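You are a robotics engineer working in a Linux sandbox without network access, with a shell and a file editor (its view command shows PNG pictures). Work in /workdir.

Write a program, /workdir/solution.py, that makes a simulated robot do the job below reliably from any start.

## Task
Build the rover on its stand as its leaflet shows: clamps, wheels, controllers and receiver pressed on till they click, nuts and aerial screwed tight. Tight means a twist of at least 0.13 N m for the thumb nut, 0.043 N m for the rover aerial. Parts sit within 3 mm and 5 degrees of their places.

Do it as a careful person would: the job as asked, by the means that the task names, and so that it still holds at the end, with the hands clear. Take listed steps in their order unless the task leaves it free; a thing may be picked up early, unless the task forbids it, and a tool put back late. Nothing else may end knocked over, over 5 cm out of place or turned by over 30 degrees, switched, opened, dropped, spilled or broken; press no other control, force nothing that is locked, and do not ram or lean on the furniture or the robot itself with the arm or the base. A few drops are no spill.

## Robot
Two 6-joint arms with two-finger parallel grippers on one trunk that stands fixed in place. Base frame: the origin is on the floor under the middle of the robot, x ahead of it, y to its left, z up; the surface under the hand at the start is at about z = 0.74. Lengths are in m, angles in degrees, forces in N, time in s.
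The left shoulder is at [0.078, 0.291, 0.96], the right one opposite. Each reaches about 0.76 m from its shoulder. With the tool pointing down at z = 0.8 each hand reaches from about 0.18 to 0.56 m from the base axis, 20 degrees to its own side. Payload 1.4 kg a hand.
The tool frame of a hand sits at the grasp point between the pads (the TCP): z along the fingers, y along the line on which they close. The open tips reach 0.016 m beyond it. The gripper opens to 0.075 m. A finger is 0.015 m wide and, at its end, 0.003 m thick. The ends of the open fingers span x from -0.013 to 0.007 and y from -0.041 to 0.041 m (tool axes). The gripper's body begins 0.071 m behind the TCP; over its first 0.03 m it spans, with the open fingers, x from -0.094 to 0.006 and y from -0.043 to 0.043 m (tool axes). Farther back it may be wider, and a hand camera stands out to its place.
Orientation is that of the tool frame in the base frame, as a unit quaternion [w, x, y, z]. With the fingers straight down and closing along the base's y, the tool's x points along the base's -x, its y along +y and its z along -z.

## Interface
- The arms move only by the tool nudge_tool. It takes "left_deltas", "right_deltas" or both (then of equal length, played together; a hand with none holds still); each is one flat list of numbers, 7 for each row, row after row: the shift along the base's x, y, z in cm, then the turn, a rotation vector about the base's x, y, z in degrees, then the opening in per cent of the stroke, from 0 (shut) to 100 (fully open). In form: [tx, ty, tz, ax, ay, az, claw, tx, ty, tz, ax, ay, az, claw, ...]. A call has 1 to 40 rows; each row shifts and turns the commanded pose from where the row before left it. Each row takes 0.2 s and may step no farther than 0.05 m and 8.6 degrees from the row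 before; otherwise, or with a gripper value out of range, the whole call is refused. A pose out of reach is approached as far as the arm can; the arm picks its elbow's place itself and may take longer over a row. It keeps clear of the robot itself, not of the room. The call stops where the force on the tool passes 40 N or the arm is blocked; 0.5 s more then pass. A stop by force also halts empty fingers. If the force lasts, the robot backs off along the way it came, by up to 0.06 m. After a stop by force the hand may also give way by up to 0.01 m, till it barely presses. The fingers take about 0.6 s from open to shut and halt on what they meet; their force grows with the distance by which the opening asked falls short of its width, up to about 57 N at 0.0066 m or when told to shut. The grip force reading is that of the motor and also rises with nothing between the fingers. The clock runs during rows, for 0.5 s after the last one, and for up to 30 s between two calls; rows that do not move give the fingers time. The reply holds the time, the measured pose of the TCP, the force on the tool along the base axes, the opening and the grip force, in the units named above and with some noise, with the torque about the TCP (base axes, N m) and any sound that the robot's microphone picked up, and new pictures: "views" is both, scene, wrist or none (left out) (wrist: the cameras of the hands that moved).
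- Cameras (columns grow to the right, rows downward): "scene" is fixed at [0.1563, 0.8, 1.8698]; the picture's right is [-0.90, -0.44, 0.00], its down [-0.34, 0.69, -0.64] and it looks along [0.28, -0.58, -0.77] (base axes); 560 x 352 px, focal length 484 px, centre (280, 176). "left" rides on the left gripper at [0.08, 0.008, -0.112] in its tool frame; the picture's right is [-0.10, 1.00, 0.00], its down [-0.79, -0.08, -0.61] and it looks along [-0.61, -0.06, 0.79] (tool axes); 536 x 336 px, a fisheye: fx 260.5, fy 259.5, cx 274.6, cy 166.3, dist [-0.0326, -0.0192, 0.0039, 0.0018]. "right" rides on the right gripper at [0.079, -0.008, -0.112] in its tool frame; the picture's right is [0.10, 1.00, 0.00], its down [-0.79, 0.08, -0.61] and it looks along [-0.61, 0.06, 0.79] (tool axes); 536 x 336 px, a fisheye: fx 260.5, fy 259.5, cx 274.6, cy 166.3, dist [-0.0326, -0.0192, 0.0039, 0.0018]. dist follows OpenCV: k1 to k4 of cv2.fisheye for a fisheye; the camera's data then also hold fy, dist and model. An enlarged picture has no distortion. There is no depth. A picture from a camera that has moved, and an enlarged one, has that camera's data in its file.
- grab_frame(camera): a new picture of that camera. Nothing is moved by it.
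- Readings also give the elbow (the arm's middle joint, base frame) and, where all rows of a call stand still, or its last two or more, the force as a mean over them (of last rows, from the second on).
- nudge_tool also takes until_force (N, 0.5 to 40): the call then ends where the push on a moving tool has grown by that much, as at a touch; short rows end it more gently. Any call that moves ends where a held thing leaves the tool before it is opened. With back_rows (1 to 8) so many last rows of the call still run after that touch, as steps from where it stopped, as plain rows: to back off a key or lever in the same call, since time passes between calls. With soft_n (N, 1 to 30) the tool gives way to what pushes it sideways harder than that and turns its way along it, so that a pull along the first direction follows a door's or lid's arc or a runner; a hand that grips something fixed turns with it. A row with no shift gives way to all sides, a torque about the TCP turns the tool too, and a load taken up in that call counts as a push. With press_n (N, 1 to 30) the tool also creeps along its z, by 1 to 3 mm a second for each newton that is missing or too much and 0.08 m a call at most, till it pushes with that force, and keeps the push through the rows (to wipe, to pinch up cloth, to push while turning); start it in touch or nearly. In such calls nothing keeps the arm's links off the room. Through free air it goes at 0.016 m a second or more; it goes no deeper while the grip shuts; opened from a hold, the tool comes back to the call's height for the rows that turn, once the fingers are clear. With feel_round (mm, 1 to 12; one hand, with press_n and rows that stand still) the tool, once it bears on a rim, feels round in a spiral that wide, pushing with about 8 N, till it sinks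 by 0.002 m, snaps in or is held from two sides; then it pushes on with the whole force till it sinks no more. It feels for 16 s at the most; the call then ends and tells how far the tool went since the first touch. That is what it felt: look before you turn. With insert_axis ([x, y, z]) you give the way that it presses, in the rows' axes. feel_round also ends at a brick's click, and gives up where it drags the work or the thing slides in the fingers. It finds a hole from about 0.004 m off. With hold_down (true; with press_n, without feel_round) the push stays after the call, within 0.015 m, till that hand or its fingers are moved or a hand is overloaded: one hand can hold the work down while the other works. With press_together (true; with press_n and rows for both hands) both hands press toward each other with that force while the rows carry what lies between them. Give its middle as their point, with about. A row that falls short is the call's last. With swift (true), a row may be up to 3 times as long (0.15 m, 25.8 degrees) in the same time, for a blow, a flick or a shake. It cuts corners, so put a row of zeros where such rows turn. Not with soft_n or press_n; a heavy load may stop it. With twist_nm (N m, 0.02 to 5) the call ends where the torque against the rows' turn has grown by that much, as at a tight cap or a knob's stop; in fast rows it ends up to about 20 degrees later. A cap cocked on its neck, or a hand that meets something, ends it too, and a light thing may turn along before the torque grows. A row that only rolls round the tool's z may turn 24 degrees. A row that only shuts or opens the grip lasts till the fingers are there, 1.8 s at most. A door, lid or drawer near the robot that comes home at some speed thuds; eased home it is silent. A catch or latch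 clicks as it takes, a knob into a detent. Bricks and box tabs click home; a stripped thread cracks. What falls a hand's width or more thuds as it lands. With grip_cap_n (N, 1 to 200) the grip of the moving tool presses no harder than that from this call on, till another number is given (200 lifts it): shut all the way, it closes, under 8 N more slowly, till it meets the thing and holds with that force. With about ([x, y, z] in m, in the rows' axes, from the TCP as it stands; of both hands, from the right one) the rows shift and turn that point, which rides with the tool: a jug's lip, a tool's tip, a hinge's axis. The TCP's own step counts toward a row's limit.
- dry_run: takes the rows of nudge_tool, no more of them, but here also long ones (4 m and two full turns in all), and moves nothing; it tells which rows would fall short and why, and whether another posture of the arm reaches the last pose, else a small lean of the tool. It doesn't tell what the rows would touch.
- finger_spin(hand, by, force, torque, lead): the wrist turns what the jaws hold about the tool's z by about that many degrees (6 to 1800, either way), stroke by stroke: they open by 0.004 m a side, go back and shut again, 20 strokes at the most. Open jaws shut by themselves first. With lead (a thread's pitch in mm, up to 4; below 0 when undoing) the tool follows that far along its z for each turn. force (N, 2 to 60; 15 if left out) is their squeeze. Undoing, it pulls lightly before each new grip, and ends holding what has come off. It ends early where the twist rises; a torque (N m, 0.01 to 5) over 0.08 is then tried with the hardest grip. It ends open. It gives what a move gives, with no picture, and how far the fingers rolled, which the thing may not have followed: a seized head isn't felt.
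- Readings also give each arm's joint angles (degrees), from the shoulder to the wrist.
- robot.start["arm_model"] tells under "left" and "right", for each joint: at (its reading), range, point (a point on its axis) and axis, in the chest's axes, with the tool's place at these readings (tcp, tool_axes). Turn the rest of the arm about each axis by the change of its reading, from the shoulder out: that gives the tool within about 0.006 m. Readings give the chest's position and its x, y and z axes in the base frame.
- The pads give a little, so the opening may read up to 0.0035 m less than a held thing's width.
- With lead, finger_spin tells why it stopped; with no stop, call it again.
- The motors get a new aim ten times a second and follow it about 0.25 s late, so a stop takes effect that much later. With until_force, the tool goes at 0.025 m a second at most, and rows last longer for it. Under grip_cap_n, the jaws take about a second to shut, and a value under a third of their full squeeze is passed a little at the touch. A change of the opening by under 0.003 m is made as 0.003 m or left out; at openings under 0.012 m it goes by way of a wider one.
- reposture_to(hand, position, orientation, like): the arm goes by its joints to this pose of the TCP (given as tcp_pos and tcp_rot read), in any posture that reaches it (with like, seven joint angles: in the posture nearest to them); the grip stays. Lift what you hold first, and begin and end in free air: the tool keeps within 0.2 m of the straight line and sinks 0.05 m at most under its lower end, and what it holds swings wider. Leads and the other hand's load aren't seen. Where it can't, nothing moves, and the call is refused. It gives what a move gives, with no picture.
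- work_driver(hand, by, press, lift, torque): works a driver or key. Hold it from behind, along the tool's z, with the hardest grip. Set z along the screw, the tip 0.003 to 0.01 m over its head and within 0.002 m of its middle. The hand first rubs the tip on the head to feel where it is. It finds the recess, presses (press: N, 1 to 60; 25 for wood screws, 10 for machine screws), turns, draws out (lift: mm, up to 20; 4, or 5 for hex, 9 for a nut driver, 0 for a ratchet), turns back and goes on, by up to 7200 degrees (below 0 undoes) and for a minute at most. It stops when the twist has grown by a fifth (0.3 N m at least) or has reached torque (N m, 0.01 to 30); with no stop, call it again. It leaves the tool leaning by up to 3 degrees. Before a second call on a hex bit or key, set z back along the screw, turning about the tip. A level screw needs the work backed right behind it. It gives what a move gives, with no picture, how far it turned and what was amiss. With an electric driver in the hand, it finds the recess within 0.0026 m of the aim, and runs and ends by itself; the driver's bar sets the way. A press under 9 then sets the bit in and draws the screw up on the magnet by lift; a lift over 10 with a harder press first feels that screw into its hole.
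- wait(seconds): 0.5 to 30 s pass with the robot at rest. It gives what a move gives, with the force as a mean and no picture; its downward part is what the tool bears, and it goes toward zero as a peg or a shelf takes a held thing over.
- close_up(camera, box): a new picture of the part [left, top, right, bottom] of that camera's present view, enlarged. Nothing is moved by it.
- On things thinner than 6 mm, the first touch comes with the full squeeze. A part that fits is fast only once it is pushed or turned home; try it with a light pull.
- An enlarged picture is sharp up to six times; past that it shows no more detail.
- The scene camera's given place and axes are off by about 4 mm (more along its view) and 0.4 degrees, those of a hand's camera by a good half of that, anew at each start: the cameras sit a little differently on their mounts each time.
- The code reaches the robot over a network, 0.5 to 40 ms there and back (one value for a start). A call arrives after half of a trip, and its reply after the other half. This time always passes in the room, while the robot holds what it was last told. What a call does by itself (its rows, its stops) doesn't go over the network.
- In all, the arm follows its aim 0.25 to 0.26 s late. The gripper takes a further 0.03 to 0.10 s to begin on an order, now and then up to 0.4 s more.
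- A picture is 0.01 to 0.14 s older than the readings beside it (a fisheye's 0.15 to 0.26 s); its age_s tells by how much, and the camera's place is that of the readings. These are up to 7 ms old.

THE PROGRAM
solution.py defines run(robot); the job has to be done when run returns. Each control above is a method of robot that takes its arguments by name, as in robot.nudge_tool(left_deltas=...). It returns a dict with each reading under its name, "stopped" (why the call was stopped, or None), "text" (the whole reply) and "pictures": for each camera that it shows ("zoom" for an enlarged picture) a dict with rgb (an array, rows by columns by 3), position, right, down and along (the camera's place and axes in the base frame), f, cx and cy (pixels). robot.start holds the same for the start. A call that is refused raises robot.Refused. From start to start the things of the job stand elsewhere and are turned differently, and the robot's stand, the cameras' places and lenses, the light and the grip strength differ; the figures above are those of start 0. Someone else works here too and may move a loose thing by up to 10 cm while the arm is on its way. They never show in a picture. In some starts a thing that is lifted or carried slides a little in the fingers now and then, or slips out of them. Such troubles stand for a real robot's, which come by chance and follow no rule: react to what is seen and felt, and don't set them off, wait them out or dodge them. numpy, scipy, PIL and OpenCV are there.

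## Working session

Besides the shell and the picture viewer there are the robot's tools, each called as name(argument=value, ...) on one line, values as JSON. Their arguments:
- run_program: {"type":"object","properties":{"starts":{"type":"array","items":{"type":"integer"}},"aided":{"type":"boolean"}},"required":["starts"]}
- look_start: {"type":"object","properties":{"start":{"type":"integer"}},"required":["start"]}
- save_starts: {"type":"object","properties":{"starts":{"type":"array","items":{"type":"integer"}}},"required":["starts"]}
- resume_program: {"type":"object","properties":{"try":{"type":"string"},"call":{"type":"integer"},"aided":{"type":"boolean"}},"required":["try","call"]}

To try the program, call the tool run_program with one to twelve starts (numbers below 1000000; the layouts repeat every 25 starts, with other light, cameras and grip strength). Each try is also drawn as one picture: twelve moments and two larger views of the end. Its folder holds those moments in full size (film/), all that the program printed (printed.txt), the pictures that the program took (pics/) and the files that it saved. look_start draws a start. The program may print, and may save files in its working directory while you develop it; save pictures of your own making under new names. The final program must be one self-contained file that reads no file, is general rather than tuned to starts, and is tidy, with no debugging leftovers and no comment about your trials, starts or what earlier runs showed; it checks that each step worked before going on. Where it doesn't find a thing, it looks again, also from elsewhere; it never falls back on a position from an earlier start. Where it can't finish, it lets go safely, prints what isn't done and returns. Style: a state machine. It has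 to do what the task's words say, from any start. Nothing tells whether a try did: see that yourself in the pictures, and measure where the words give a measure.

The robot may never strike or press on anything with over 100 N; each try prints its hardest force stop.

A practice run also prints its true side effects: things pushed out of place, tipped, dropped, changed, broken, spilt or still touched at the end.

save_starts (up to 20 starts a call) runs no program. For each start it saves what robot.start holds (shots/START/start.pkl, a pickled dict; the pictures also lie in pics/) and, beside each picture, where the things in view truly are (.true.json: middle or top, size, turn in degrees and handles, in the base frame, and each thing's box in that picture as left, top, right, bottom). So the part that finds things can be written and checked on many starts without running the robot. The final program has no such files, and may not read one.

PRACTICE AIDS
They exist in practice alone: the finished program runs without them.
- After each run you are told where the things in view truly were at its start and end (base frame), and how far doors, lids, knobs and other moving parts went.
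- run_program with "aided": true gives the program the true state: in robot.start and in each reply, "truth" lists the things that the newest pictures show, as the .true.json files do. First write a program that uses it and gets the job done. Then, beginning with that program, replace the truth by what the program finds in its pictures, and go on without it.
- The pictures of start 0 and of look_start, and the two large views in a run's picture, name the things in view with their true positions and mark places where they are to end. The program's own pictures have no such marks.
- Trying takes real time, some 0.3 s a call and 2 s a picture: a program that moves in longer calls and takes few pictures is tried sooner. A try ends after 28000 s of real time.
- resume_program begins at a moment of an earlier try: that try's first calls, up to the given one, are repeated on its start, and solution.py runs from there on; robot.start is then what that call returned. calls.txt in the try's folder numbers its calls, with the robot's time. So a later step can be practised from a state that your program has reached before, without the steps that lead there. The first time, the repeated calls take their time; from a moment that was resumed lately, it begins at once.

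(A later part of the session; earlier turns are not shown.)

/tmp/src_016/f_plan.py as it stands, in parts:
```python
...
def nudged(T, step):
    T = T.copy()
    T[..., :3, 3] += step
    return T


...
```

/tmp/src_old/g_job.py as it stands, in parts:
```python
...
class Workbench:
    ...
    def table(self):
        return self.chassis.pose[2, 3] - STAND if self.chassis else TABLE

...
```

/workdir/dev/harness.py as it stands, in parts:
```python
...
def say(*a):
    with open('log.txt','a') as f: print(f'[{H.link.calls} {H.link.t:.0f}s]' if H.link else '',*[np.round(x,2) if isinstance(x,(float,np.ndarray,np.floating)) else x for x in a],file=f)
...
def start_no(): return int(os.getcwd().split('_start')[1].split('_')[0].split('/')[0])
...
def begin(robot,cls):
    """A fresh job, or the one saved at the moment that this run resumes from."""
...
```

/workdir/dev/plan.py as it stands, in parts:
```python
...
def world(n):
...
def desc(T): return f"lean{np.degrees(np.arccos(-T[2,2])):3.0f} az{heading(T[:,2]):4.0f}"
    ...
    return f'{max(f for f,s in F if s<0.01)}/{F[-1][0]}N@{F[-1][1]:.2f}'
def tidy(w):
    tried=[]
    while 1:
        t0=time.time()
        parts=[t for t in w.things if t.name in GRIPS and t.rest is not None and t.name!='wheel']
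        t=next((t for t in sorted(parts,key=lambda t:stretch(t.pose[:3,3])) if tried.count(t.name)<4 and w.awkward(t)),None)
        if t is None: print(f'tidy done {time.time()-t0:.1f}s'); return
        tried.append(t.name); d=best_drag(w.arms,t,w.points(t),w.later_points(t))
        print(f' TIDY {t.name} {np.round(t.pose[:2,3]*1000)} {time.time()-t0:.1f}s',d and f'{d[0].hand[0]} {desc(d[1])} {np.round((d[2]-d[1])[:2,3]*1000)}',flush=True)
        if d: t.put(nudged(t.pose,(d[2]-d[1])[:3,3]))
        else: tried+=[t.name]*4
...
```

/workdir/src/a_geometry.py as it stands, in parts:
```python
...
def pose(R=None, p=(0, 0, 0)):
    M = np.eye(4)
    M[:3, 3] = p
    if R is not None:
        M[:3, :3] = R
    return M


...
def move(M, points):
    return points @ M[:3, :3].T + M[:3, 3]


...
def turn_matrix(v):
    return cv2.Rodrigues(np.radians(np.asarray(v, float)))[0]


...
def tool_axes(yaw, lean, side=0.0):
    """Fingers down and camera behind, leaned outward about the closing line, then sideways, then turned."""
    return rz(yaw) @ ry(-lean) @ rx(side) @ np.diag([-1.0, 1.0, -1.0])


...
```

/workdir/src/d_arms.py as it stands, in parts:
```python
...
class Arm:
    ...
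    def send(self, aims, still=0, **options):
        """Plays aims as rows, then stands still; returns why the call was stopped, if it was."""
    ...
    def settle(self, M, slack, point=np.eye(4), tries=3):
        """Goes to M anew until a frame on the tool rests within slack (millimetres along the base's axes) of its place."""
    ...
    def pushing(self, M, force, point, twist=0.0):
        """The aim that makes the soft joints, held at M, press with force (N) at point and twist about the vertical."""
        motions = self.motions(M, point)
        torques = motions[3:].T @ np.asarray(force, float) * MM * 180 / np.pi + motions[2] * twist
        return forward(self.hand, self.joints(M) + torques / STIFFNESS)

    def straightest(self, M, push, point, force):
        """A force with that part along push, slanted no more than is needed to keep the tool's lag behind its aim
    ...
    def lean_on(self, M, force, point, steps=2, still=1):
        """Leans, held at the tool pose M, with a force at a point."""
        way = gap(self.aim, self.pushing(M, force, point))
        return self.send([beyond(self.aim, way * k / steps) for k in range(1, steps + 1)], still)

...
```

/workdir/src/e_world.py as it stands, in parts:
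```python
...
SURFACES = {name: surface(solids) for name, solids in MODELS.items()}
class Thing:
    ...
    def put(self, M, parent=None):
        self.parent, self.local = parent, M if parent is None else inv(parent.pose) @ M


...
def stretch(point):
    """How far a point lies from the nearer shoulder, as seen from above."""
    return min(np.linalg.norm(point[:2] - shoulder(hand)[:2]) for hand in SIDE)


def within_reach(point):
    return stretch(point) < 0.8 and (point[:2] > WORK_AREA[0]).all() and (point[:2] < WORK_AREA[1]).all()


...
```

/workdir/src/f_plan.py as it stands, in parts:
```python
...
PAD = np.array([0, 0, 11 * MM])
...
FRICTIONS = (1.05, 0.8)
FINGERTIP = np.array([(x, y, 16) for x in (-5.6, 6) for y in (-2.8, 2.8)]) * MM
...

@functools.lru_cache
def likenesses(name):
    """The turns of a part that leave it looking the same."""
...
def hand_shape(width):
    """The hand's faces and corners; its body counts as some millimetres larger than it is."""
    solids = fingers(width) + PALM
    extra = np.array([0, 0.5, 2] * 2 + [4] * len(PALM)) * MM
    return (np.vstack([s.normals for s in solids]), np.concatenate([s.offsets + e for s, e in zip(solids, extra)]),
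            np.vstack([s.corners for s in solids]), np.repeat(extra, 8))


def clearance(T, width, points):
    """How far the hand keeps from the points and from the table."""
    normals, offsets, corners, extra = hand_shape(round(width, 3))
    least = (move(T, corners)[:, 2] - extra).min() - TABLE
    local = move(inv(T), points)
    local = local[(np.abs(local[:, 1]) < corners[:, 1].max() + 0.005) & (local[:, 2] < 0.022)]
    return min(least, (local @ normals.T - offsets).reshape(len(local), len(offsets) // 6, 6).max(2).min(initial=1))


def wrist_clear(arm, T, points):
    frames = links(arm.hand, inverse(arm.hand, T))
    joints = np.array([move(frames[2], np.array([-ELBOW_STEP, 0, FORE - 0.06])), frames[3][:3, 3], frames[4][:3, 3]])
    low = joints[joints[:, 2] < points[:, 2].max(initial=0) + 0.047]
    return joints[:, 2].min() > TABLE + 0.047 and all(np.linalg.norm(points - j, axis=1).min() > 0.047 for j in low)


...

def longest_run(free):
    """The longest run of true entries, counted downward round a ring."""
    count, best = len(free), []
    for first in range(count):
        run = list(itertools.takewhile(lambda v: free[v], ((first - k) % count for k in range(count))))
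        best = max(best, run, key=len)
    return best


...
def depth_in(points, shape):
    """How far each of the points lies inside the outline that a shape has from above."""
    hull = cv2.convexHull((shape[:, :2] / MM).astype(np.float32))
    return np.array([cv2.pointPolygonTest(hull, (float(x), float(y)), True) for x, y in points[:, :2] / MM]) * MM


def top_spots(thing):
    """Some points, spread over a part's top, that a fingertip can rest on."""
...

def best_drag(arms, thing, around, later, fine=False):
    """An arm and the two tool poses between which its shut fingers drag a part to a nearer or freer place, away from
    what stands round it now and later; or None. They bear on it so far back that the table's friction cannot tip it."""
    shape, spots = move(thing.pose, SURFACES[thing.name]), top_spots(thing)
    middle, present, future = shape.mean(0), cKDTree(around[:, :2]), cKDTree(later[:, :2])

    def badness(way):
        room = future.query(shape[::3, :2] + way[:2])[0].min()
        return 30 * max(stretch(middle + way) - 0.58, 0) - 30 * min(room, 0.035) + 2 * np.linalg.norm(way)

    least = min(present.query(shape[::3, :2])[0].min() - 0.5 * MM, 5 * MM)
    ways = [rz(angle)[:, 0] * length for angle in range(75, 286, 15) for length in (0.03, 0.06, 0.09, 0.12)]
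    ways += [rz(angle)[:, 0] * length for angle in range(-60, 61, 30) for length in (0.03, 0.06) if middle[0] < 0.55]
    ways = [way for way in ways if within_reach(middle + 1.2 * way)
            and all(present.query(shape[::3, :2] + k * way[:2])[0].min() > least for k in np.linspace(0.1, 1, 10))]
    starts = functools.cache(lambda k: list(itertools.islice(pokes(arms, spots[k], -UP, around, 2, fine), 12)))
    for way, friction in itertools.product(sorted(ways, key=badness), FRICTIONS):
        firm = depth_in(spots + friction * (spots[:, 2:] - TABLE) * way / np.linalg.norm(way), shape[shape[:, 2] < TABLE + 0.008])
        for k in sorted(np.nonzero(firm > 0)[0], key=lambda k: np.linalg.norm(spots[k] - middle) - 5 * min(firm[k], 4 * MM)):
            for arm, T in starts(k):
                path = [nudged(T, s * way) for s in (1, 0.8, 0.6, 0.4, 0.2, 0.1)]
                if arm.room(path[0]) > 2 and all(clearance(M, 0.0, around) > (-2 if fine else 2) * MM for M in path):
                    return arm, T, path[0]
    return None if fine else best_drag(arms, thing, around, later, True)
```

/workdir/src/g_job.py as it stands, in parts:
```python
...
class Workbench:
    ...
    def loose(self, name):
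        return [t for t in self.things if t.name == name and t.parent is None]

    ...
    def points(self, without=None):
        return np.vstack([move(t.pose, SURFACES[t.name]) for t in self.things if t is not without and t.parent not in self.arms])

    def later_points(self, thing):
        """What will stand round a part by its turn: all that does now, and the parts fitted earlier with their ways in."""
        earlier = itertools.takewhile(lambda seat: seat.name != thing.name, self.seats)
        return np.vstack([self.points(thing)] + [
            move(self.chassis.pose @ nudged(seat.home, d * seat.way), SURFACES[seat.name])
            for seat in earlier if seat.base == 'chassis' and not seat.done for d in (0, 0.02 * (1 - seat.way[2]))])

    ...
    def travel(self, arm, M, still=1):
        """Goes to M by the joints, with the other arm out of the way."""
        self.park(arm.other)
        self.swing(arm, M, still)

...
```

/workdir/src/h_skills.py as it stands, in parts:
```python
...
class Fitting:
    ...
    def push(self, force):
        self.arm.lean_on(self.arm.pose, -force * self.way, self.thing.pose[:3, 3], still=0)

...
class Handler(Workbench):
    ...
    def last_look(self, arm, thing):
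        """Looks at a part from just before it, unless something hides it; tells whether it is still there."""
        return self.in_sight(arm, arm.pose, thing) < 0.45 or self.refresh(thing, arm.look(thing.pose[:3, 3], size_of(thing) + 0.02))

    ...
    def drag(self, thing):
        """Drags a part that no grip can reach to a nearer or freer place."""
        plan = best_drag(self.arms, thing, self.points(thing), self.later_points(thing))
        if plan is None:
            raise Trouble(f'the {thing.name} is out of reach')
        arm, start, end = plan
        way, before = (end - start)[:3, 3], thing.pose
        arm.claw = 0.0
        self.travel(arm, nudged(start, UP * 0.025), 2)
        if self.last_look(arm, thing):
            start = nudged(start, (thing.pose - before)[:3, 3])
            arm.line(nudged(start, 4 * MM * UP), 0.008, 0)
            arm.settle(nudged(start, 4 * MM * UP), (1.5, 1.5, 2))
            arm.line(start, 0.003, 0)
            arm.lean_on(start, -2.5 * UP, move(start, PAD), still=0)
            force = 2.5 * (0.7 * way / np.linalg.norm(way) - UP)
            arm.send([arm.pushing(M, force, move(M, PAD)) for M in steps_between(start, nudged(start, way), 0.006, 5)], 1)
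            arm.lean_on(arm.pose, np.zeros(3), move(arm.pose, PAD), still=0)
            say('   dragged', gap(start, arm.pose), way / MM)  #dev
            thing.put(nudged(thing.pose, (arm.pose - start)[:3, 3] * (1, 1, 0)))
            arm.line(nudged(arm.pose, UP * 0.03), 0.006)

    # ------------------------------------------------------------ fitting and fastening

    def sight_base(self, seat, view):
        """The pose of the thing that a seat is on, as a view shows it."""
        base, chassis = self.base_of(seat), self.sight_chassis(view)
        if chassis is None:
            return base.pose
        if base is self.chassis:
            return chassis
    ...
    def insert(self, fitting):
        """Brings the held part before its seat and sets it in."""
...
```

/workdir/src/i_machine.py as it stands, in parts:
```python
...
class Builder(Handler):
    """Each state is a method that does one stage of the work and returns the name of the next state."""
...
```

```bash
cd /workdir; python - <<'EOF'
p='src/f_plan.py'; s=open(p).read()
old=s[s.index("@functools.lru_cache\ndef poke_axes"):s.index("def longest_run")]
new='''POKES = np.array([pose(tool_axes(yaw, lean) @ rz(roll)) for yaw, lean, roll in itertools.product(
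    range(-90, 91, 15), (0, 10, 20, 30, 40, 45, 50, 55, 60, 65, 70, 80), (0, -60, 60, -90, 90))])
WIGGLES = np.array([pose(turn_matrix(v)) for v in itertools.product((0, -2, 2), repeat=3)])


def fingertip_on(tools, point, push):
    """The tool poses, shifted so that the shut fingers touch the point with what is foremost along push."""
    tips = FINGERTIP @ tools[:, :3, :3].transpose(0, 2, 1)
    touching = np.exp((tips @ push - (tips @ push).max(1, keepdims=True)) / (0.4 * MM))[..., None]
    return nudged(tools, point - tools[:, :3, 3] - (tips * touching).sum(1) / touching.sum(1))


def pokes(arms, point, push, around, force, margin=2.5 * MM):
    """The arms and poses in which shut fingers can press on a point along the direction push, best first."""
    tools = fingertip_on(POKES[POKES[:, :3, 2] @ push > 0.3], point, push)
    around, found = around[np.linalg.norm(around - point, axis=1) < 0.32], []
    for arm in arms:
        rooms = np.minimum(arm.room(tools), arm.room(nudged(tools, -0.025 * push)))
        for T, room in zip(tools[rooms > 2], rooms[rooms > 2]):
            pushed = arm.straightest(T, push, point, force) if force > 5 else push
            slant = 1.0 if pushed is None else np.linalg.norm(np.cross(pushed, push)) / force
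            found.append((1.5 * np.exp(-room / 8) + 1 - T[:3, 2] @ push + 0.3 * abs(T[2, 1]) + 3 * slant, arm, T))
    for _, arm, T in sorted(found, key=lambda f: f[0]):
        if all(clearance(nudged(T, -d * push), 0.0, around) > margin for d in (0, 0.012, 0.025)) and wrist_clear(arm, T, around):
            yield arm, T


def glide(arm, T, points, around, least):
    """Tool poses that keep the fingertip on each of the points in turn, turning a little where hand or joints
    would run short of room; or None."""
    def ease(M):
        return min(clearance(M, 0.0, around) / MM, arm.room(M) - 3, 2.5)

    path = []
    for point in points:
        tools = fingertip_on(WIGGLES @ T, point, -UP)
        T = tools[0] if ease(tools[0]) == 2.5 else max(tools, key=ease)
        if ease(T) < least:
            return None
        path.append(T)
    return path


'''
s=s.replace(old,new)
old=s[s.index("def best_drag("):]
new='''def best_drag(arms, thing, around, later):
    """An arm and the tool poses along which its shut fingers drag a part to a nearer or freer place, away from what
    stands round it now and later; or None. They bear on it so far back that the table's friction cannot tip it."""
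    shape, spots = move(thing.pose, SURFACES[thing.name]), top_spots(thing)
    middle, present, future = shape.mean(0), cKDTree(around[:, :2]), cKDTree(later[:, :2])
    around = around[np.linalg.norm(around - middle, axis=1) < 0.35]

    def badness(way):
        room = future.query(shape[::3, :2] + way[:2])[0].min()
        return 30 * max(stretch(middle + way) - 0.58, 0) - 30 * min(room, 0.035) + 2 * np.linalg.norm(way)

    @functools.cache
    def starts(k, tight):
        found = itertools.islice(pokes(arms, spots[k], -UP, around, 2, (-8 if tight else 2.5) * MM), 6)
        return [(arm, glide(arm, T, [spots[k]] * 5, around, -np.inf)[-1]) for arm, T in found]

    least = min(present.query(shape[::3, :2])[0].min() - 0.5 * MM, 5 * MM)
    ways = [rz(angle)[:, 0] * length for angle in range(75, 286, 15) for length in (0.03, 0.06, 0.09, 0.12)]
    ways += [rz(angle)[:, 0] * length for angle in range(-60, 61, 30) for length in (0.03, 0.06) if middle[0] < 0.55]
    ways = [way for way in ways if within_reach(middle + 1.2 * way)
            and all(present.query(shape[::3, :2] + k * way[:2])[0].min() > least for k in np.linspace(0.1, 1, 10))]
    for tight, way, friction in itertools.product((False, True), sorted(ways, key=badness), FRICTIONS):
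        firm = depth_in(spots + friction * (spots[:, 2:] - TABLE) * way / np.linalg.norm(way), shape[shape[:, 2] < TABLE + 0.008])
        for k in sorted(np.nonzero(firm > 0)[0], key=lambda k: np.linalg.norm(spots[k] - middle) - 5 * min(firm[k], 4 * MM)):
            line = np.linspace(spots[k], spots[k] + way, int(np.linalg.norm(way) / 0.006) + 1)
            for arm, T in starts(k, tight):
                path = glide(arm, T, line, around, -1.5 if tight else 1.5)
                if path:
                    return arm, path
    return None
'''
s=s.replace(old,new)
open(p,'w').write(s)

p='src/h_skills.py'; s=open(p).read()
old=s[s.index("        arm, start, end = plan\n"):s.index("    # ------------------------------------------------------------ fitting and fastening")]
new='''        arm, path, before = plan[0], np.array(plan[1]), thing.pose
        arm.claw = 0.0
        self.travel(arm, nudged(path[0], UP * 0.025), 2)
        if self.last_look(arm, thing):
            path = nudged(path, (thing.pose - before)[:3, 3])
            start, way = path[0], move(path[-1], PAD) - move(path[0], PAD)
            arm.line(nudged(start, 4 * MM * UP), 0.008, 0)
            arm.settle(nudged(start, 4 * MM * UP), (1.5, 1.5, 2))
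            arm.line(start, 0.003, 0)
            arm.lean_on(start, -2.5 * UP, move(start, PAD), still=0)
            force = 2.5 * (0.7 * way / np.linalg.norm(way) - UP)
            arm.send([arm.pushing(M, force, move(M, PAD)) for M in path[1:]], 1)
            arm.lean_on(arm.pose, np.zeros(3), move(arm.pose, PAD), still=0)
            say('   dragged', gap(start, arm.pose), way / MM)  #dev
            thing.put(nudged(thing.pose, (move(arm.pose, PAD) - move(start, PAD)) * (1, 1, 0)))
            arm.line(nudged(arm.pose, UP * 0.03), 0.006)

'''
s=s.replace(old,new); open(p,'w').write(s)
p='dev/plan.py'; s=open(p).read()
s=s.replace("d=best_drag(w.arms,t,w.points(t),w.later_points(t))","d=bd(w,t)")
s=s.replace("def tidy(w):","def bd(w,t):\n    d=best_drag(w.arms,t,w.points(t),w.later_points(t)); return d and (d[0],d[1][0],d[1][-1])\ndef tidy(w):")
s=s.replace("{desc(d[1])} {np.round((d[2]-d[1])[:2,3]*1000)}","{desc(d[1])} {desc(d[2])} {np.round((d[2]-d[1])[:2,3]*1000)}")
open(p,'w').write(s)
EOF
export OMP_NUM_THREADS=1; time UPTO=0 python dev/plan.py 8 2 9 10
```

```text
start 8 [ 599.51 -111.41]
 TIDY controller [734. -86.] 164.3s None
tidy done 0.8s
start 2 [589.63 -81.44]
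 TIDY deck [ 727. -531.] 1.5s r lean 50 az -15 lean 50 az -15 [-120.    0.]
tidy done 0.9s
start 9 [ 600.52 -127.57]
 TIDY controller [735.  71.] 1.8s l lean 55 az -15 lean 43 az -23 [-118.   -2.]
 TIDY battery [743. -40.] 3.0s l lean 65 az   0 lean 53 az  -2 [-83.  85.]
tidy done 0.5s
start 10 [561.   -65.88]
 TIDY battery [773. 201.] 1.3s l lean 55 az -15 lean 51 az -12 [-84.  83.]
tidy done 0.7s
real	2m55.264s
user	2m55.022s
sys	0m0.184s
```

```bash
cd /workdir; cat > /tmp/t8.py <<'EOF'
import sys; sys.path.insert(0,'/workdir/dev')
from plan import *
w=world(8)
t=max(w.loose('controller'),key=lambda t:t.pose[0,3])
around=w.points(t); around=around[np.linalg.norm(around-t.pose[:3,3],axis=1)<0.3]
spots=top_spots(t)
shape=move(t.pose,SURFACES[t.name])
for s in spots[[0,1,5,4]]:
    t0=time.time()
    ps=list(itertools.islice(pokes(w.arms,s,-UP,around,2,-8*MM),6))
    print(np.round(s*1000),len(ps))
    for a,T in ps:
        T=glide(a,T,[s]*5,around,-9e9)[-1]
        for way in [(0,-60,0)]:
            way=np.array(way)*MM
            path=glide(a,T,np.linspace(s,s+way,11),around,-9e9)
            print('    ',desc(T),round(T[2,1],2),np.array([clearance(M,0.0,around)/MM for M in path]).round(1),a.room(np.array(path)).round(),desc(path[-1]))
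EOF
OMP_NUM_THREADS=1 python /tmp/t8.py
```

```text
[734. -86. 756.] 5
     lean 51 az  14 -0.68 [ -0.3  -1.3  -2.4  -3.8  -4.5  -7.5 -10.6 -11.  -11.2 -11.3 -11.7] [ 7.  2.  2.  7.  1.  5.  7. -8. -8. -8. -8.] lean 49 az -18
     lean 50 az  22 0.71 [-1.7 -1.  -0.4  0.1  0.6 -0.5 -0.6  0.1  1.2  2.6  1.6] [ 5.  5.  8.  8.  8. 10. 11.  3.  4.  5.  6.] lean 45 az  -2
     lean 59 az  47 -0.12 [-5.4 -2.8 -0.9 -0.1  0.6  0.9  3.6  3.4  2.9  2.5  0.7] [ 1.  6.  4.  7.  9.  5. 10. 11. 13.  7.  8.] lean 49 az  31
     lean 50 az  22 0.67 [-1.3 -1.3 -0.2  0.4  1.   0.2  0.  -0.2  0.7  2.8  0.9] [ 1.  8.  3.  6.  6.  8.  9.  9. 11.  5.  5.] lean 45 az  -0
     lean 50 az  15 -0.66 [  0.4  -1.5  -3.2  -3.3  -5.4  -7.   -9.9 -11.2 -10.4 -11.1 -11.1] [ 4.  4.  9.  5.  9.  3. -2. -8. -8. -8. -8.] lean 50 az -17
[ 734. -100.  756.] 4
     lean 49 az  17 0.65 [-0.1  0.3  0.4 -0.3  0.   0.5  1.8  1.9  0.1 -1.4  3. ] [ 7.  7.  9. 11. 11.  3.  7.  8.  8. 11. 13.] lean 45 az   2
     lean 45 az  15 0.69 [ 0.3  1.   1.3  1.6  2.2  3.1  2.9  2.3  0.9  0.8 -0.8] [5. 5. 8. 7. 7. 7. 8. 8. 7. 7. 6.] lean 45 az -16
     lean 48 az  17 0.65 [-0.   0.5  0.7 -0.1  0.3 -0.3  0.8  2.2  0.4 -1.   3.5] [ 3.  7.  6.  8.  9.  9. 13.  5.  5.  9. 10.] lean 45 az   2
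     lean 57 az  43 -0.05 [-1.1  0.9  1.5  2.   5.2  4.6  3.3  2.1  0.8  1.5  5. ] [ 3.  7.  9. 10.  6.  7.  6.  8.  4.  4.  9.] lean 53 az  36
[726. -86. 756.] 5
     lean 46 az  16 0.63 [-2.7 -1.6 -1.1 -0.6 -0.4 -0.1  1.2  2.3  3.   1.  -1.1] [ 3.  2.  6.  5.  5.  5.  4.  9. 10. 11. 12.] lean 44 az   0
     lean 48 az  17 -0.6 [  1.4  -1.5  -3.3  -5.8  -6.7  -7.9 -10.1 -11.2 -10.5  -9.7 -10.4] [ 4. 10.  4. 10.  6. -2.  5. -8. -8. -8. -8.] lean 44 az -15
     lean 49 az  17 -0.63 [  0.5  -1.7  -3.4  -4.1  -6.4  -8.3 -10.2 -11.1 -10.7 -10.4 -10.5] [10.  7.  7.  1.  7.  1. -4. -8. -8. -8. -8.] lean 45 az -18
     lean 49 az  23 0.62 [-1.8 -1.1 -0.8 -0.7 -0.5 -0.6  0.9  2.2  2.6  1.5 -0.3] [ 2.  6.  5.  5.  7. 10.  5.  9. 12. 12.  3.] lean 43 az   0
     lean 55 az  63 -0.67 [-5.  -5.5 -5.  -4.1 -2.1 -1.9 -1.9 -1.9 -1.2 -1.2 -0.9] [-1.  6.  4.  2.  4.  8. 11.  5.  3.  5.  4.] lean 41 az  46
[746. -92. 756.] 1
     lean 53 az  14 -0.7 [ -3.8  -5.5  -6.6  -6.9  -9.3 -10.2 -10.5 -10.  -10.4  -8.9  -7.8] [-1. -1.  6. -0. -4. -8. -8. -8. -8. -8. -8.] lean 48 az  -3
```

```bash
cd /workdir; python - <<'EOF'
p='src/f_plan.py'; s=open(p).read()
old=s[s.index("def clearance("):s.index("def wrist_clear")]
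new='''def distances(T, width, points):
    """How far the hand keeps from each of the points; 1 for those well beside or before it."""
    normals, offsets, corners, _ = hand_shape(round(width, 3))
    local, found = move(inv(T), points), np.ones(len(points))
    near = (np.abs(local[:, 1]) < corners[:, 1].max() + 0.008) & (local[:, 2] < 0.024)
    found[near] = (local[near] @ normals.T - offsets).reshape(near.sum(), len(offsets) // 6, 6).max(2).min(1)
    return found


def clearance(T, width, points):
    """How far the hand keeps from the points and from the table."""
    _, _, corners, extra = hand_shape(round(width, 3))
    return distances(T, width, points).min(initial=(move(T, corners)[:, 2] - extra).min() - TABLE)


'''
s=s.replace(old,new)
old=s[s.index("    def ease(M):"):s.index("def longest_run")]
new='''    path = []
    for point in points:
        tools = fingertip_on(WIGGLES @ T, point, -UP)
        near = around[distances(tools[0], 0.0, around) < 0.012]
        ease = np.minimum([clearance(M, 0.0, near) / MM for M in tools], np.minimum(2 * arm.room(tools) - 5, 3))
        if ease.max() < least:
            return None
        T = tools[ease.argmax()]
        path.append(T)
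    return path


'''
s=s.replace(old,new)
s=s.replace("itertools.product((0, -2, 2), repeat=3)","itertools.product((0, -1.5, 1.5), repeat=3)")
s=s.replace("[spots[k]] * 5","[spots[k]] * 6").replace("-1.5 if tight else 1.5","-2.5 if tight else 1.5")
open(p,'w').write(s)
EOF
export OMP_NUM_THREADS=1; time UPTO=0 python dev/plan.py 8 2 9 10
```

```text
start 8 [ 599.51 -111.41]
 TIDY controller [734. -86.] 8.1s r lean 52 az  27 lean 42 az   5 [   0. -116.]
 TIDY controller [ 735. -201.] 1.2s r lean 45 az   0 lean 45 az   0 [-120.    0.]
tidy done 1.0s
start 2 [589.63 -81.44]
 TIDY deck [ 727. -531.] 1.2s r lean 50 az -15 lean 50 az -15 [-120.    0.]
tidy done 0.8s
start 9 [ 600.52 -127.57]
 TIDY controller [735.  71.] 0.8s l lean 55 az -15 lean 43 az -14 [-116.    3.]
 TIDY battery [743. -40.] 5.7s l lean 60 az -15 lean 61 az -16 [ -0. 121.]
 TIDY battery [743.  81.] 1.0s l lean 50 az -30 lean 46 az -37 [-31. 114.]
tidy done 0.7s
start 10 [561.   -65.88]
 TIDY battery [773. 201.] 1.1s l lean 55 az -15 lean 52 az -13 [-85.  83.]
tidy done 0.8s
real	0m23.147s
user	0m22.910s
sys	0m0.220s
```

```bash
cd /workdir; cat > solution.py <<'EOF'
import sys; sys.path.insert(0,'/workdir/dev')
from harness import *
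from i_machine import *
ONLY={3:[0,1,4,6,7],5:[2,3,5,8,9],4:[11,16,17],2:[11,17,16],8:[11,14,15],9:[10,11,16],6:[0,1,4,6,7]}
def run(robot):
    choose=Builder.do_choose
    def do_choose(self):
        for i,s in enumerate(self.seats): s.done|=i not in ONLY[start_no()]
        return choose(self)
    Builder.do_choose=do_choose
    job=begin(robot,Builder)
    job.run()
EOF
cp solution.py dev/s_019.py
```

```text
(no output)
```

run_program(starts=[3,5,4,2,8,9,6])

```text
start 3: the program ran to its end; ended at 511 s after 340 calls; force stops 0; side effects: none; picture: runs/019_start3/film.png
truly, at the start (base frame, m): gear motor middle [0.349, 0.1, 0.75], turned 85.0 degrees; gear motor middle [0.387, -0.129, 0.75], turned 82.0 degrees; gear motor middle [0.531, 0.198, 0.75], turned 92.0 degrees; gear motor middle [0.47, -0.152, 0.75], turned 60.0 degrees; rover battery middle [0.444, -0.048, 0.749], turned -179.0 degrees; rover deck middle [0.492, -0.45, 0.747], turned -154.0 degrees; rover wheel middle [0.617, 0.195, 0.772], turned 136.0 degrees; rover wheel middle [0.483, -0.232, 0.772], turned 104.0 degrees; rover wheel middle [0.597, 0.243, 0.772], turned 136.0 degrees; rover wheel middle [0.48, -0.284, 0.772], turned 104.0 degrees; motor clamp middle [0.442, 0.224, 0.748], turned -145.0 degrees; thumb nut middle [0.412, 0.044, 0.746], turned 41.0 degrees; motor clamp middle [0.579, -0.237, 0.753], turned 98.0 degrees; thumb nut middle [0.671, -0.315, 0.746], turned 86.0 degrees; motor controller middle [0.644, -0.144, 0.748], turned 145.0 degrees; motor controller middle [0.48, 0.115, 0.748], turned -38.0 degrees
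truly, at the end (base frame, m): gear motor middle [0.349, 0.1, 0.75], turned 85.0 degrees; gear motor middle [0.387, -0.129, 0.75], turned 82.0 degrees; gear motor middle [0.611, 0.061, 0.783], turned 60.0 degrees; gear motor middle [0.613, -0.008, 0.783], turned 121.0 degrees; rover battery middle [0.444, -0.048, 0.749], turned -179.0 degrees; rover deck middle [0.492, -0.45, 0.747], turned -154.0 degrees; rover wheel middle [0.622, 0.199, 0.773], turned 22.0 degrees; rover wheel middle [0.613, -0.037, 0.783], turned 179.0 degrees; rover wheel middle [0.61, 0.089, 0.783], turned 1.0 degrees; rover wheel middle [0.48, -0.284, 0.772], turned 105.0 degrees; motor clamp middle [0.612, 0.026, 0.792], turned 92.0 degrees; thumb nut middle [0.412, 0.044, 0.746], turned 41.0 degrees; motor clamp middle [0.579, -0.237, 0.753], turned 98.0 degrees; thumb nut middle [0.671, -0.315, 0.746], turned 86.0 degrees; motor controller middle [0.644, -0.144, 0.748], turned 145.0 degrees; motor controller middle [0.445, 0.148, 0.748], turned -37.0 degrees
Setback: the left arm stopped in row 5 (left hand): the held thing left the tool; the commanded pose is now the measured one
Not done: wheel

start 5: the program ran to its end; ended at 431 s after 298 calls; force stops 0; side effects: none; picture: runs/019_start5/film.png
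truly, at the start (base frame, m): gear motor middle [0.455, -0.025, 0.75], turned 87.0 degrees; gear motor middle [0.35, -0.228, 0.75], turned 117.0 degrees; gear motor middle [0.523, 0.0, 0.75], turned 75.0 degrees; gear motor middle [0.568, -0.366, 0.75], turned 120.0 degrees; rover battery middle [0.393, -0.072, 0.749], turned -159.0 degrees; rover deck middle [0.432, -0.662, 0.747], turned -30.0 degrees; rover wheel middle [0.478, 0.083, 0.772], turned 111.0 degrees; rover wheel middle [0.542, -0.442, 0.772], turned 97.0 degrees; rover wheel middle [0.48, 0.135, 0.772], turned 111.0 degrees; rover wheel middle [0.534, -0.494, 0.772], turned 97.0 degrees; motor clamp middle [0.67, 0.104, 0.748], turned -85.0 degrees; thumb nut middle [0.579, -0.052, 0.746], turned 51.0 degrees; motor clamp middle [0.659, -0.315, 0.748], turned -163.0 degrees; thumb nut middle [0.455, -0.334, 0.746], turned 85.0 degrees; motor controller middle [0.448, -0.499, 0.748], turned -179.0 degrees; motor controller middle [0.589, -0.268, 0.748], turned -103.0 degrees
truly, at the end (base frame, m): gear motor middle [0.487, -0.142, 0.783], turned 115.0 degrees; gear motor middle [0.489, -0.211, 0.783], turned 2.0 degrees; gear motor middle [0.523, 0.0, 0.75], turned 75.0 degrees; gear motor middle [0.568, -0.366, 0.75], turned 120.0 degrees; rover battery middle [0.393, -0.072, 0.749], turned -159.0 degrees; rover deck middle [0.432, -0.662, 0.747], turned -30.0 degrees; rover wheel middle [0.486, -0.114, 0.783], turned 1.0 degrees; rover wheel middle [0.542, -0.442, 0.772], turned 97.0 degrees; rover wheel middle [0.48, 0.134, 0.773], turned 1.0 degrees; rover wheel middle [0.534, -0.494, 0.772], turned 97.0 degrees; motor clamp middle [0.67, 0.104, 0.748], turned -85.0 degrees; thumb nut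 middle [0.579, -0.052, 0.746], turned 51.0 degrees; motor clamp middle [0.488, -0.176, 0.792], turned 91.0 degrees; thumb nut middle [0.455, -0.334, 0.746], turned 85.0 degrees; motor controller middle [0.448, -0.499, 0.748], turned -179.0 degrees; motor controller middle [0.524, -0.311, 0.748], turned -111.0 degrees
Not done: wheel, wheel

start 4: the program ran to its end; ended at 212 s after 123 calls; force stops 0; side effects: none; picture: runs/019_start4/film.png
truly, at the start (base frame, m): gear motor middle [0.424, 0.116, 0.75], turned 88.0 degrees; gear motor middle [0.574, -0.158, 0.75], turned 83.0 degrees; gear motor middle [0.517, 0.161, 0.75], turned 107.0 degrees; gear motor middle [0.507, -0.172, 0.75], turned 63.0 degrees; rover battery middle [0.622, 0.163, 0.749], turned 60.0 degrees; rover deck middle [0.585, -0.388, 0.747], turned -97.0 degrees; rover wheel middle [0.507, 0.292, 0.772], turned 116.0 degrees; rover wheel middle [0.495, -0.257, 0.772], turned 105.0 degrees; rover wheel middle [0.504, 0.344, 0.772], turned 116.0 degrees; rover wheel middle [0.494, -0.309, 0.772], turned 105.0 degrees; motor clamp middle [0.72, 0.424, 0.748], turned -152.0 degrees; thumb nut middle [0.359, 0.347, 0.746], turned -83.0 degrees; motor clamp middle [0.319, -0.202, 0.748], turned 87.0 degrees; thumb nut middle [0.561, -0.507, 0.746], turned -117.0 degrees; motor controller middle [0.371, -0.354, 0.748], turned 104.0 degrees; motor controller middle [0.659, -0.18, 0.748], turned 118.0 degrees
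truly, at the end (base frame, m): gear motor middle [0.424, 0.116, 0.75], turned 88.0 degrees; gear motor middle [0.574, -0.158, 0.75], turned 83.0 degrees; gear motor middle [0.517, 0.161, 0.75], turned 107.0 degrees; gear motor middle [0.507, -0.172, 0.75], turned 63.0 degrees; rover battery middle [0.622, 0.163, 0.749], turned 60.0 degrees; rover deck middle [0.55, 0.024, 0.813], turned -89.0 degrees; rover wheel middle [0.507, 0.292, 0.772], turned 116.0 degrees; rover wheel middle [0.495, -0.257, 0.772], turned 105.0 degrees; rover wheel middle [0.504, 0.344, 0.772], turned 116.0 degrees; rover wheel middle [0.494, -0.309, 0.772], turned 105.0 degrees; motor clamp middle [0.72, 0.424, 0.748], turned -152.0 degrees; thumb nut middle [0.359, 0.347, 0.746], turned -83.0 degrees; motor clamp middle [0.319, -0.202, 0.748], turned 87.0 degrees; thumb nut middle [0.561, -0.507, 0.746], turned -117.0 degrees; motor controller middle [0.371, -0.354, 0.748], turned 104.0 degrees; motor controller middle [0.659, -0.18, 0.748], turned 118.0 degrees
Not done: receiver, aerial

start 2: the program ran to its end; ended at 342 s after 186 calls; force stops 0; side effects: none; picture: runs/019_start2/film.png
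truly, at the start (base frame, m): gear motor middle [0.478, 0.09, 0.75], turned 60.0 degrees; gear motor middle [0.463, -0.251, 0.75], turned 81.0 degrees; gear motor middle [0.532, 0.097, 0.75], turned 98.0 degrees; gear motor middle [0.627, -0.216, 0.75], turned 100.0 degrees; rover battery middle [0.474, -0.019, 0.749], turned 60.0 degrees; rover deck middle [0.738, -0.524, 0.747], turned -142.0 degrees; rover wheel middle [0.514, 0.189, 0.772], turned 112.0 degrees; rover wheel middle [0.528, -0.326, 0.772], turned 106.0 degrees; rover wheel middle [0.516, 0.241, 0.772], turned 112.0 degrees; rover wheel middle [0.529, -0.378, 0.772], turned 106.0 degrees; motor clamp middle [0.331, 0.207, 0.748], turned -106.0 degrees; thumb nut middle [0.459, 0.425, 0.746], turned 83.0 degrees; motor clamp middle [0.543, -0.228, 0.748], turned 136.0 degrees; thumb nut middle [0.422, -0.401, 0.746], turned -178.0 degrees; motor controller middle [0.672, 0.099, 0.748], turned 136.0 degrees; motor controller middle [0.709, -0.278, 0.748], turned -32.0 degrees
truly, at the end (base frame, m): gear motor middle [0.478, 0.09, 0.75], turned 60.0 degrees; gear motor middle [0.463, -0.251, 0.75], turned 81.0 degrees; gear motor middle [0.532, 0.097, 0.75], turned 98.0 degrees; gear motor middle [0.627, -0.216, 0.75], turned 100.0 degrees; rover battery middle [0.474, -0.019, 0.749], turned 60.0 degrees; rover deck middle [0.599, -0.074, 0.82], turned -88.0 degrees; rover wheel middle [0.514, 0.189, 0.772], turned 112.0 degrees; rover wheel middle [0.528, -0.326, 0.772], turned 106.0 degrees; rover wheel middle [0.516, 0.241, 0.772], turned 112.0 degrees; rover wheel middle [0.529, -0.378, 0.772], turned 106.0 degrees; motor clamp middle [0.331, 0.207, 0.748], turned -106.0 degrees; thumb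 nut middle [0.459, 0.425, 0.746], turned 83.0 degrees; motor clamp middle [0.543, -0.228, 0.748], turned 136.0 degrees; thumb nut middle [0.422, -0.401, 0.746], turned -178.0 degrees; motor controller middle [0.673, 0.099, 0.748], turned 136.0 degrees; motor controller middle [0.709, -0.278, 0.748], turned -32.0 degrees
Not done: receiver, aerial

start 8: the program ran to its end; ended at 379 s after 209 calls; force stops 0; side effects: none; picture: runs/019_start8/film.png
truly, at the start (base frame, m): gear motor middle [0.518, 0.025, 0.75], turned 62.0 degrees; gear motor middle [0.523, -0.301, 0.75], turned 94.0 degrees; gear motor middle [0.67, 0.026, 0.75], turned 120.0 degrees; gear motor middle [0.575, -0.267, 0.75], turned 111.0 degrees; rover battery middle [0.687, -0.279, 0.749], turned 83.0 degrees; rover deck middle [0.452, -0.57, 0.747], turned 51.0 degrees; rover wheel middle [0.561, 0.156, 0.772], turned 115.0 degrees; rover wheel middle [0.548, -0.389, 0.772], turned 108.0 degrees; rover wheel middle [0.559, 0.208, 0.772], turned 115.0 degrees; rover wheel middle [0.549, -0.441, 0.772], turned 108.0 degrees; motor clamp middle [0.41, -0.12, 0.748], turned 1.0 degrees; thumb nut middle [0.351, 0.201, 0.746], turned -54.0 degrees; motor clamp middle [0.426, -0.299, 0.748], turned 177.0 degrees; thumb nut middle [0.42, -0.393, 0.746], turned -179.0 degrees; motor controller middle [0.485, -0.214, 0.748], turned 143.0 degrees; motor controller middle [0.735, -0.099, 0.748], turned -59.0 degrees
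truly, at the end (base frame, m): gear motor middle [0.518, 0.025, 0.75], turned 62.0 degrees; gear motor middle [0.523, -0.301, 0.75], turned 94.0 degrees; gear motor middle [0.67, 0.026, 0.75], turned 120.0 degrees; gear motor middle [0.575, -0.267, 0.75], turned 111.0 degrees; rover battery middle [0.687, -0.279, 0.749], turned 83.0 degrees; rover deck middle [0.601, -0.124, 0.813], turned 89.0 degrees; rover wheel middle [0.561, 0.156, 0.772], turned 115.0 degrees; rover wheel middle [0.548, -0.389, 0.772], turned 108.0 degrees; rover wheel middle [0.559, 0.208, 0.772], turned 115.0 degrees; rover wheel middle [0.549, -0.441, 0.772], turned 108.0 degrees; motor clamp middle [0.41, -0.12, 0.748], turned 1.0 degrees; thumb nut middle [0.351, 0.201, 0.746], turned -54.0 degrees; motor clamp middle [0.426, -0.299, 0.748], turned 177.0 degrees; thumb nut middle [0.42, -0.393, 0.746], turned -179.0 degrees; motor controller middle [0.485, -0.214, 0.748], turned 143.0 degrees; motor controller middle [0.588, -0.235, 0.748], turned -52.0 degrees
Not done: controller, controller

start 9: the program ran to its end; ended at 516 s after 298 calls; force stops 0; side effects: none; picture: runs/019_start9/film.png
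truly, at the start (base frame, m): gear motor middle [0.512, 0.066, 0.75], turned 104.0 degrees; gear motor middle [0.641, -0.304, 0.75], turned 53.0 degrees; gear motor middle [0.611, 0.0, 0.75], turned 63.0 degrees; gear motor middle [0.548, -0.253, 0.75], turned 113.0 degrees; rover battery middle [0.742, -0.037, 0.749], turned -6.0 degrees; rover deck middle [0.49, -0.519, 0.747], turned -88.0 degrees; rover wheel middle [0.519, 0.139, 0.772], turned 111.0 degrees; rover wheel middle [0.531, -0.374, 0.772], turned 104.0 degrees; rover wheel middle [0.521, 0.191, 0.772], turned 111.0 degrees; rover wheel middle [0.529, -0.426, 0.772], turned 104.0 degrees; motor clamp middle [0.432, 0.205, 0.748], turned -91.0 degrees; thumb nut middle [0.493, 0.271, 0.746], turned -95.0 degrees; motor clamp middle [0.441, -0.309, 0.748], turned 61.0 degrees; thumb nut middle [0.572, -0.604, 0.746], turned -49.0 degrees; motor controller middle [0.734, 0.074, 0.748], turned -112.0 degrees; motor controller middle [0.463, -0.114, 0.748], turned 112.0 degrees
truly, at the end (base frame, m): gear motor middle [0.512, 0.066, 0.75], turned 104.0 degrees; gear motor middle [0.641, -0.304, 0.75], turned 53.0 degrees; gear motor middle [0.611, 0.0, 0.75], turned 63.0 degrees; gear motor middle [0.548, -0.253, 0.75], turned 113.0 degrees; rover battery middle [0.6, -0.125, 0.782], turned -90.0 degrees; rover deck middle [0.591, -0.098, 0.806], turned -50.0 degrees; rover wheel middle [0.513, 0.14, 0.772], turned 109.0 degrees; rover wheel middle [0.531, -0.374, 0.772], turned 104.0 degrees; rover wheel middle [0.519, 0.191, 0.773], turned -3.0 degrees; rover wheel middle [0.529, -0.426, 0.772], turned 104.0 degrees; motor clamp middle [0.432, 0.205, 0.748], turned -91.0 degrees; thumb nut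 middle [0.493, 0.271, 0.746], turned -95.0 degrees; motor clamp middle [0.441, -0.309, 0.748], turned 61.0 degrees; thumb nut middle [0.572, -0.604, 0.746], turned -49.0 degrees; motor controller middle [0.708, 0.081, 0.751], turned -105.0 degrees; motor controller middle [0.463, -0.114, 0.748], turned 112.0 degrees
Not done: receiver

start 6: the program ran to its end; ended at 574 s after 381 calls; force stops 0; side effects: none; picture: runs/019_start6/film.png
truly, at the start (base frame, m): gear motor middle [0.351, -0.107, 0.75], turned 74.0 degrees; gear motor middle [0.472, -0.299, 0.75], turned 98.0 degrees; gear motor middle [0.458, -0.051, 0.75], turned 127.0 degrees; gear motor middle [0.575, -0.363, 0.75], turned 84.0 degrees; rover battery middle [0.346, 0.23, 0.749], turned 137.0 degrees; rover deck middle [0.627, -0.612, 0.747], turned -95.0 degrees; rover wheel middle [0.49, 0.093, 0.772], turned 113.0 degrees; rover wheel middle [0.547, -0.445, 0.772], turned 101.0 degrees; rover wheel middle [0.49, 0.145, 0.772], turned 113.0 degrees; rover wheel middle [0.543, -0.497, 0.772], turned 101.0 degrees; motor clamp middle [0.58, -0.071, 0.748], turned -179.0 degrees; thumb nut middle [0.52, 0.008, 0.746], turned -119.0 degrees; motor clamp middle [0.667, -0.226, 0.748], turned 107.0 degrees; thumb nut middle [0.305, -0.379, 0.746], turned 132.0 degrees; motor controller middle [0.403, -0.424, 0.748], turned 4.0 degrees; motor controller middle [0.398, -0.28, 0.748], turned 135.0 degrees
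truly, at the end (base frame, m): gear motor middle [0.611, -0.211, 0.783], turned -6.0 degrees; gear motor middle [0.613, -0.142, 0.783], turned -172.0 degrees; gear motor middle [0.458, -0.051, 0.75], turned 127.0 degrees; gear motor middle [0.575, -0.363, 0.75], turned 84.0 degrees; rover battery middle [0.346, 0.23, 0.749], turned 137.0 degrees; rover deck middle [0.627, -0.612, 0.747], turned -95.0 degrees; rover wheel middle [0.612, -0.085, 0.75], turned 84.0 degrees; rover wheel middle [0.547, -0.445, 0.772], turned 101.0 degrees; rover wheel middle [0.49, 0.145, 0.773], turned 159.0 degrees; rover wheel middle [0.543, -0.497, 0.772], turned 101.0 degrees; motor clamp middle [0.612, -0.176, 0.792], turned 87.0 degrees; thumb nut middle [0.52, 0.008, 0.746], turned -119.0 degrees; motor clamp middle [0.643, -0.295, 0.748], turned 108.0 degrees; thumb nut middle [0.305, -0.379, 0.746], turned 132.0 degrees; motor controller middle [0.403, -0.424, 0.748], turned 4.0 degrees; motor controller middle [0.398, -0.28, 0.748], turned 135.0 degrees
Not done: wheel, wheel
```

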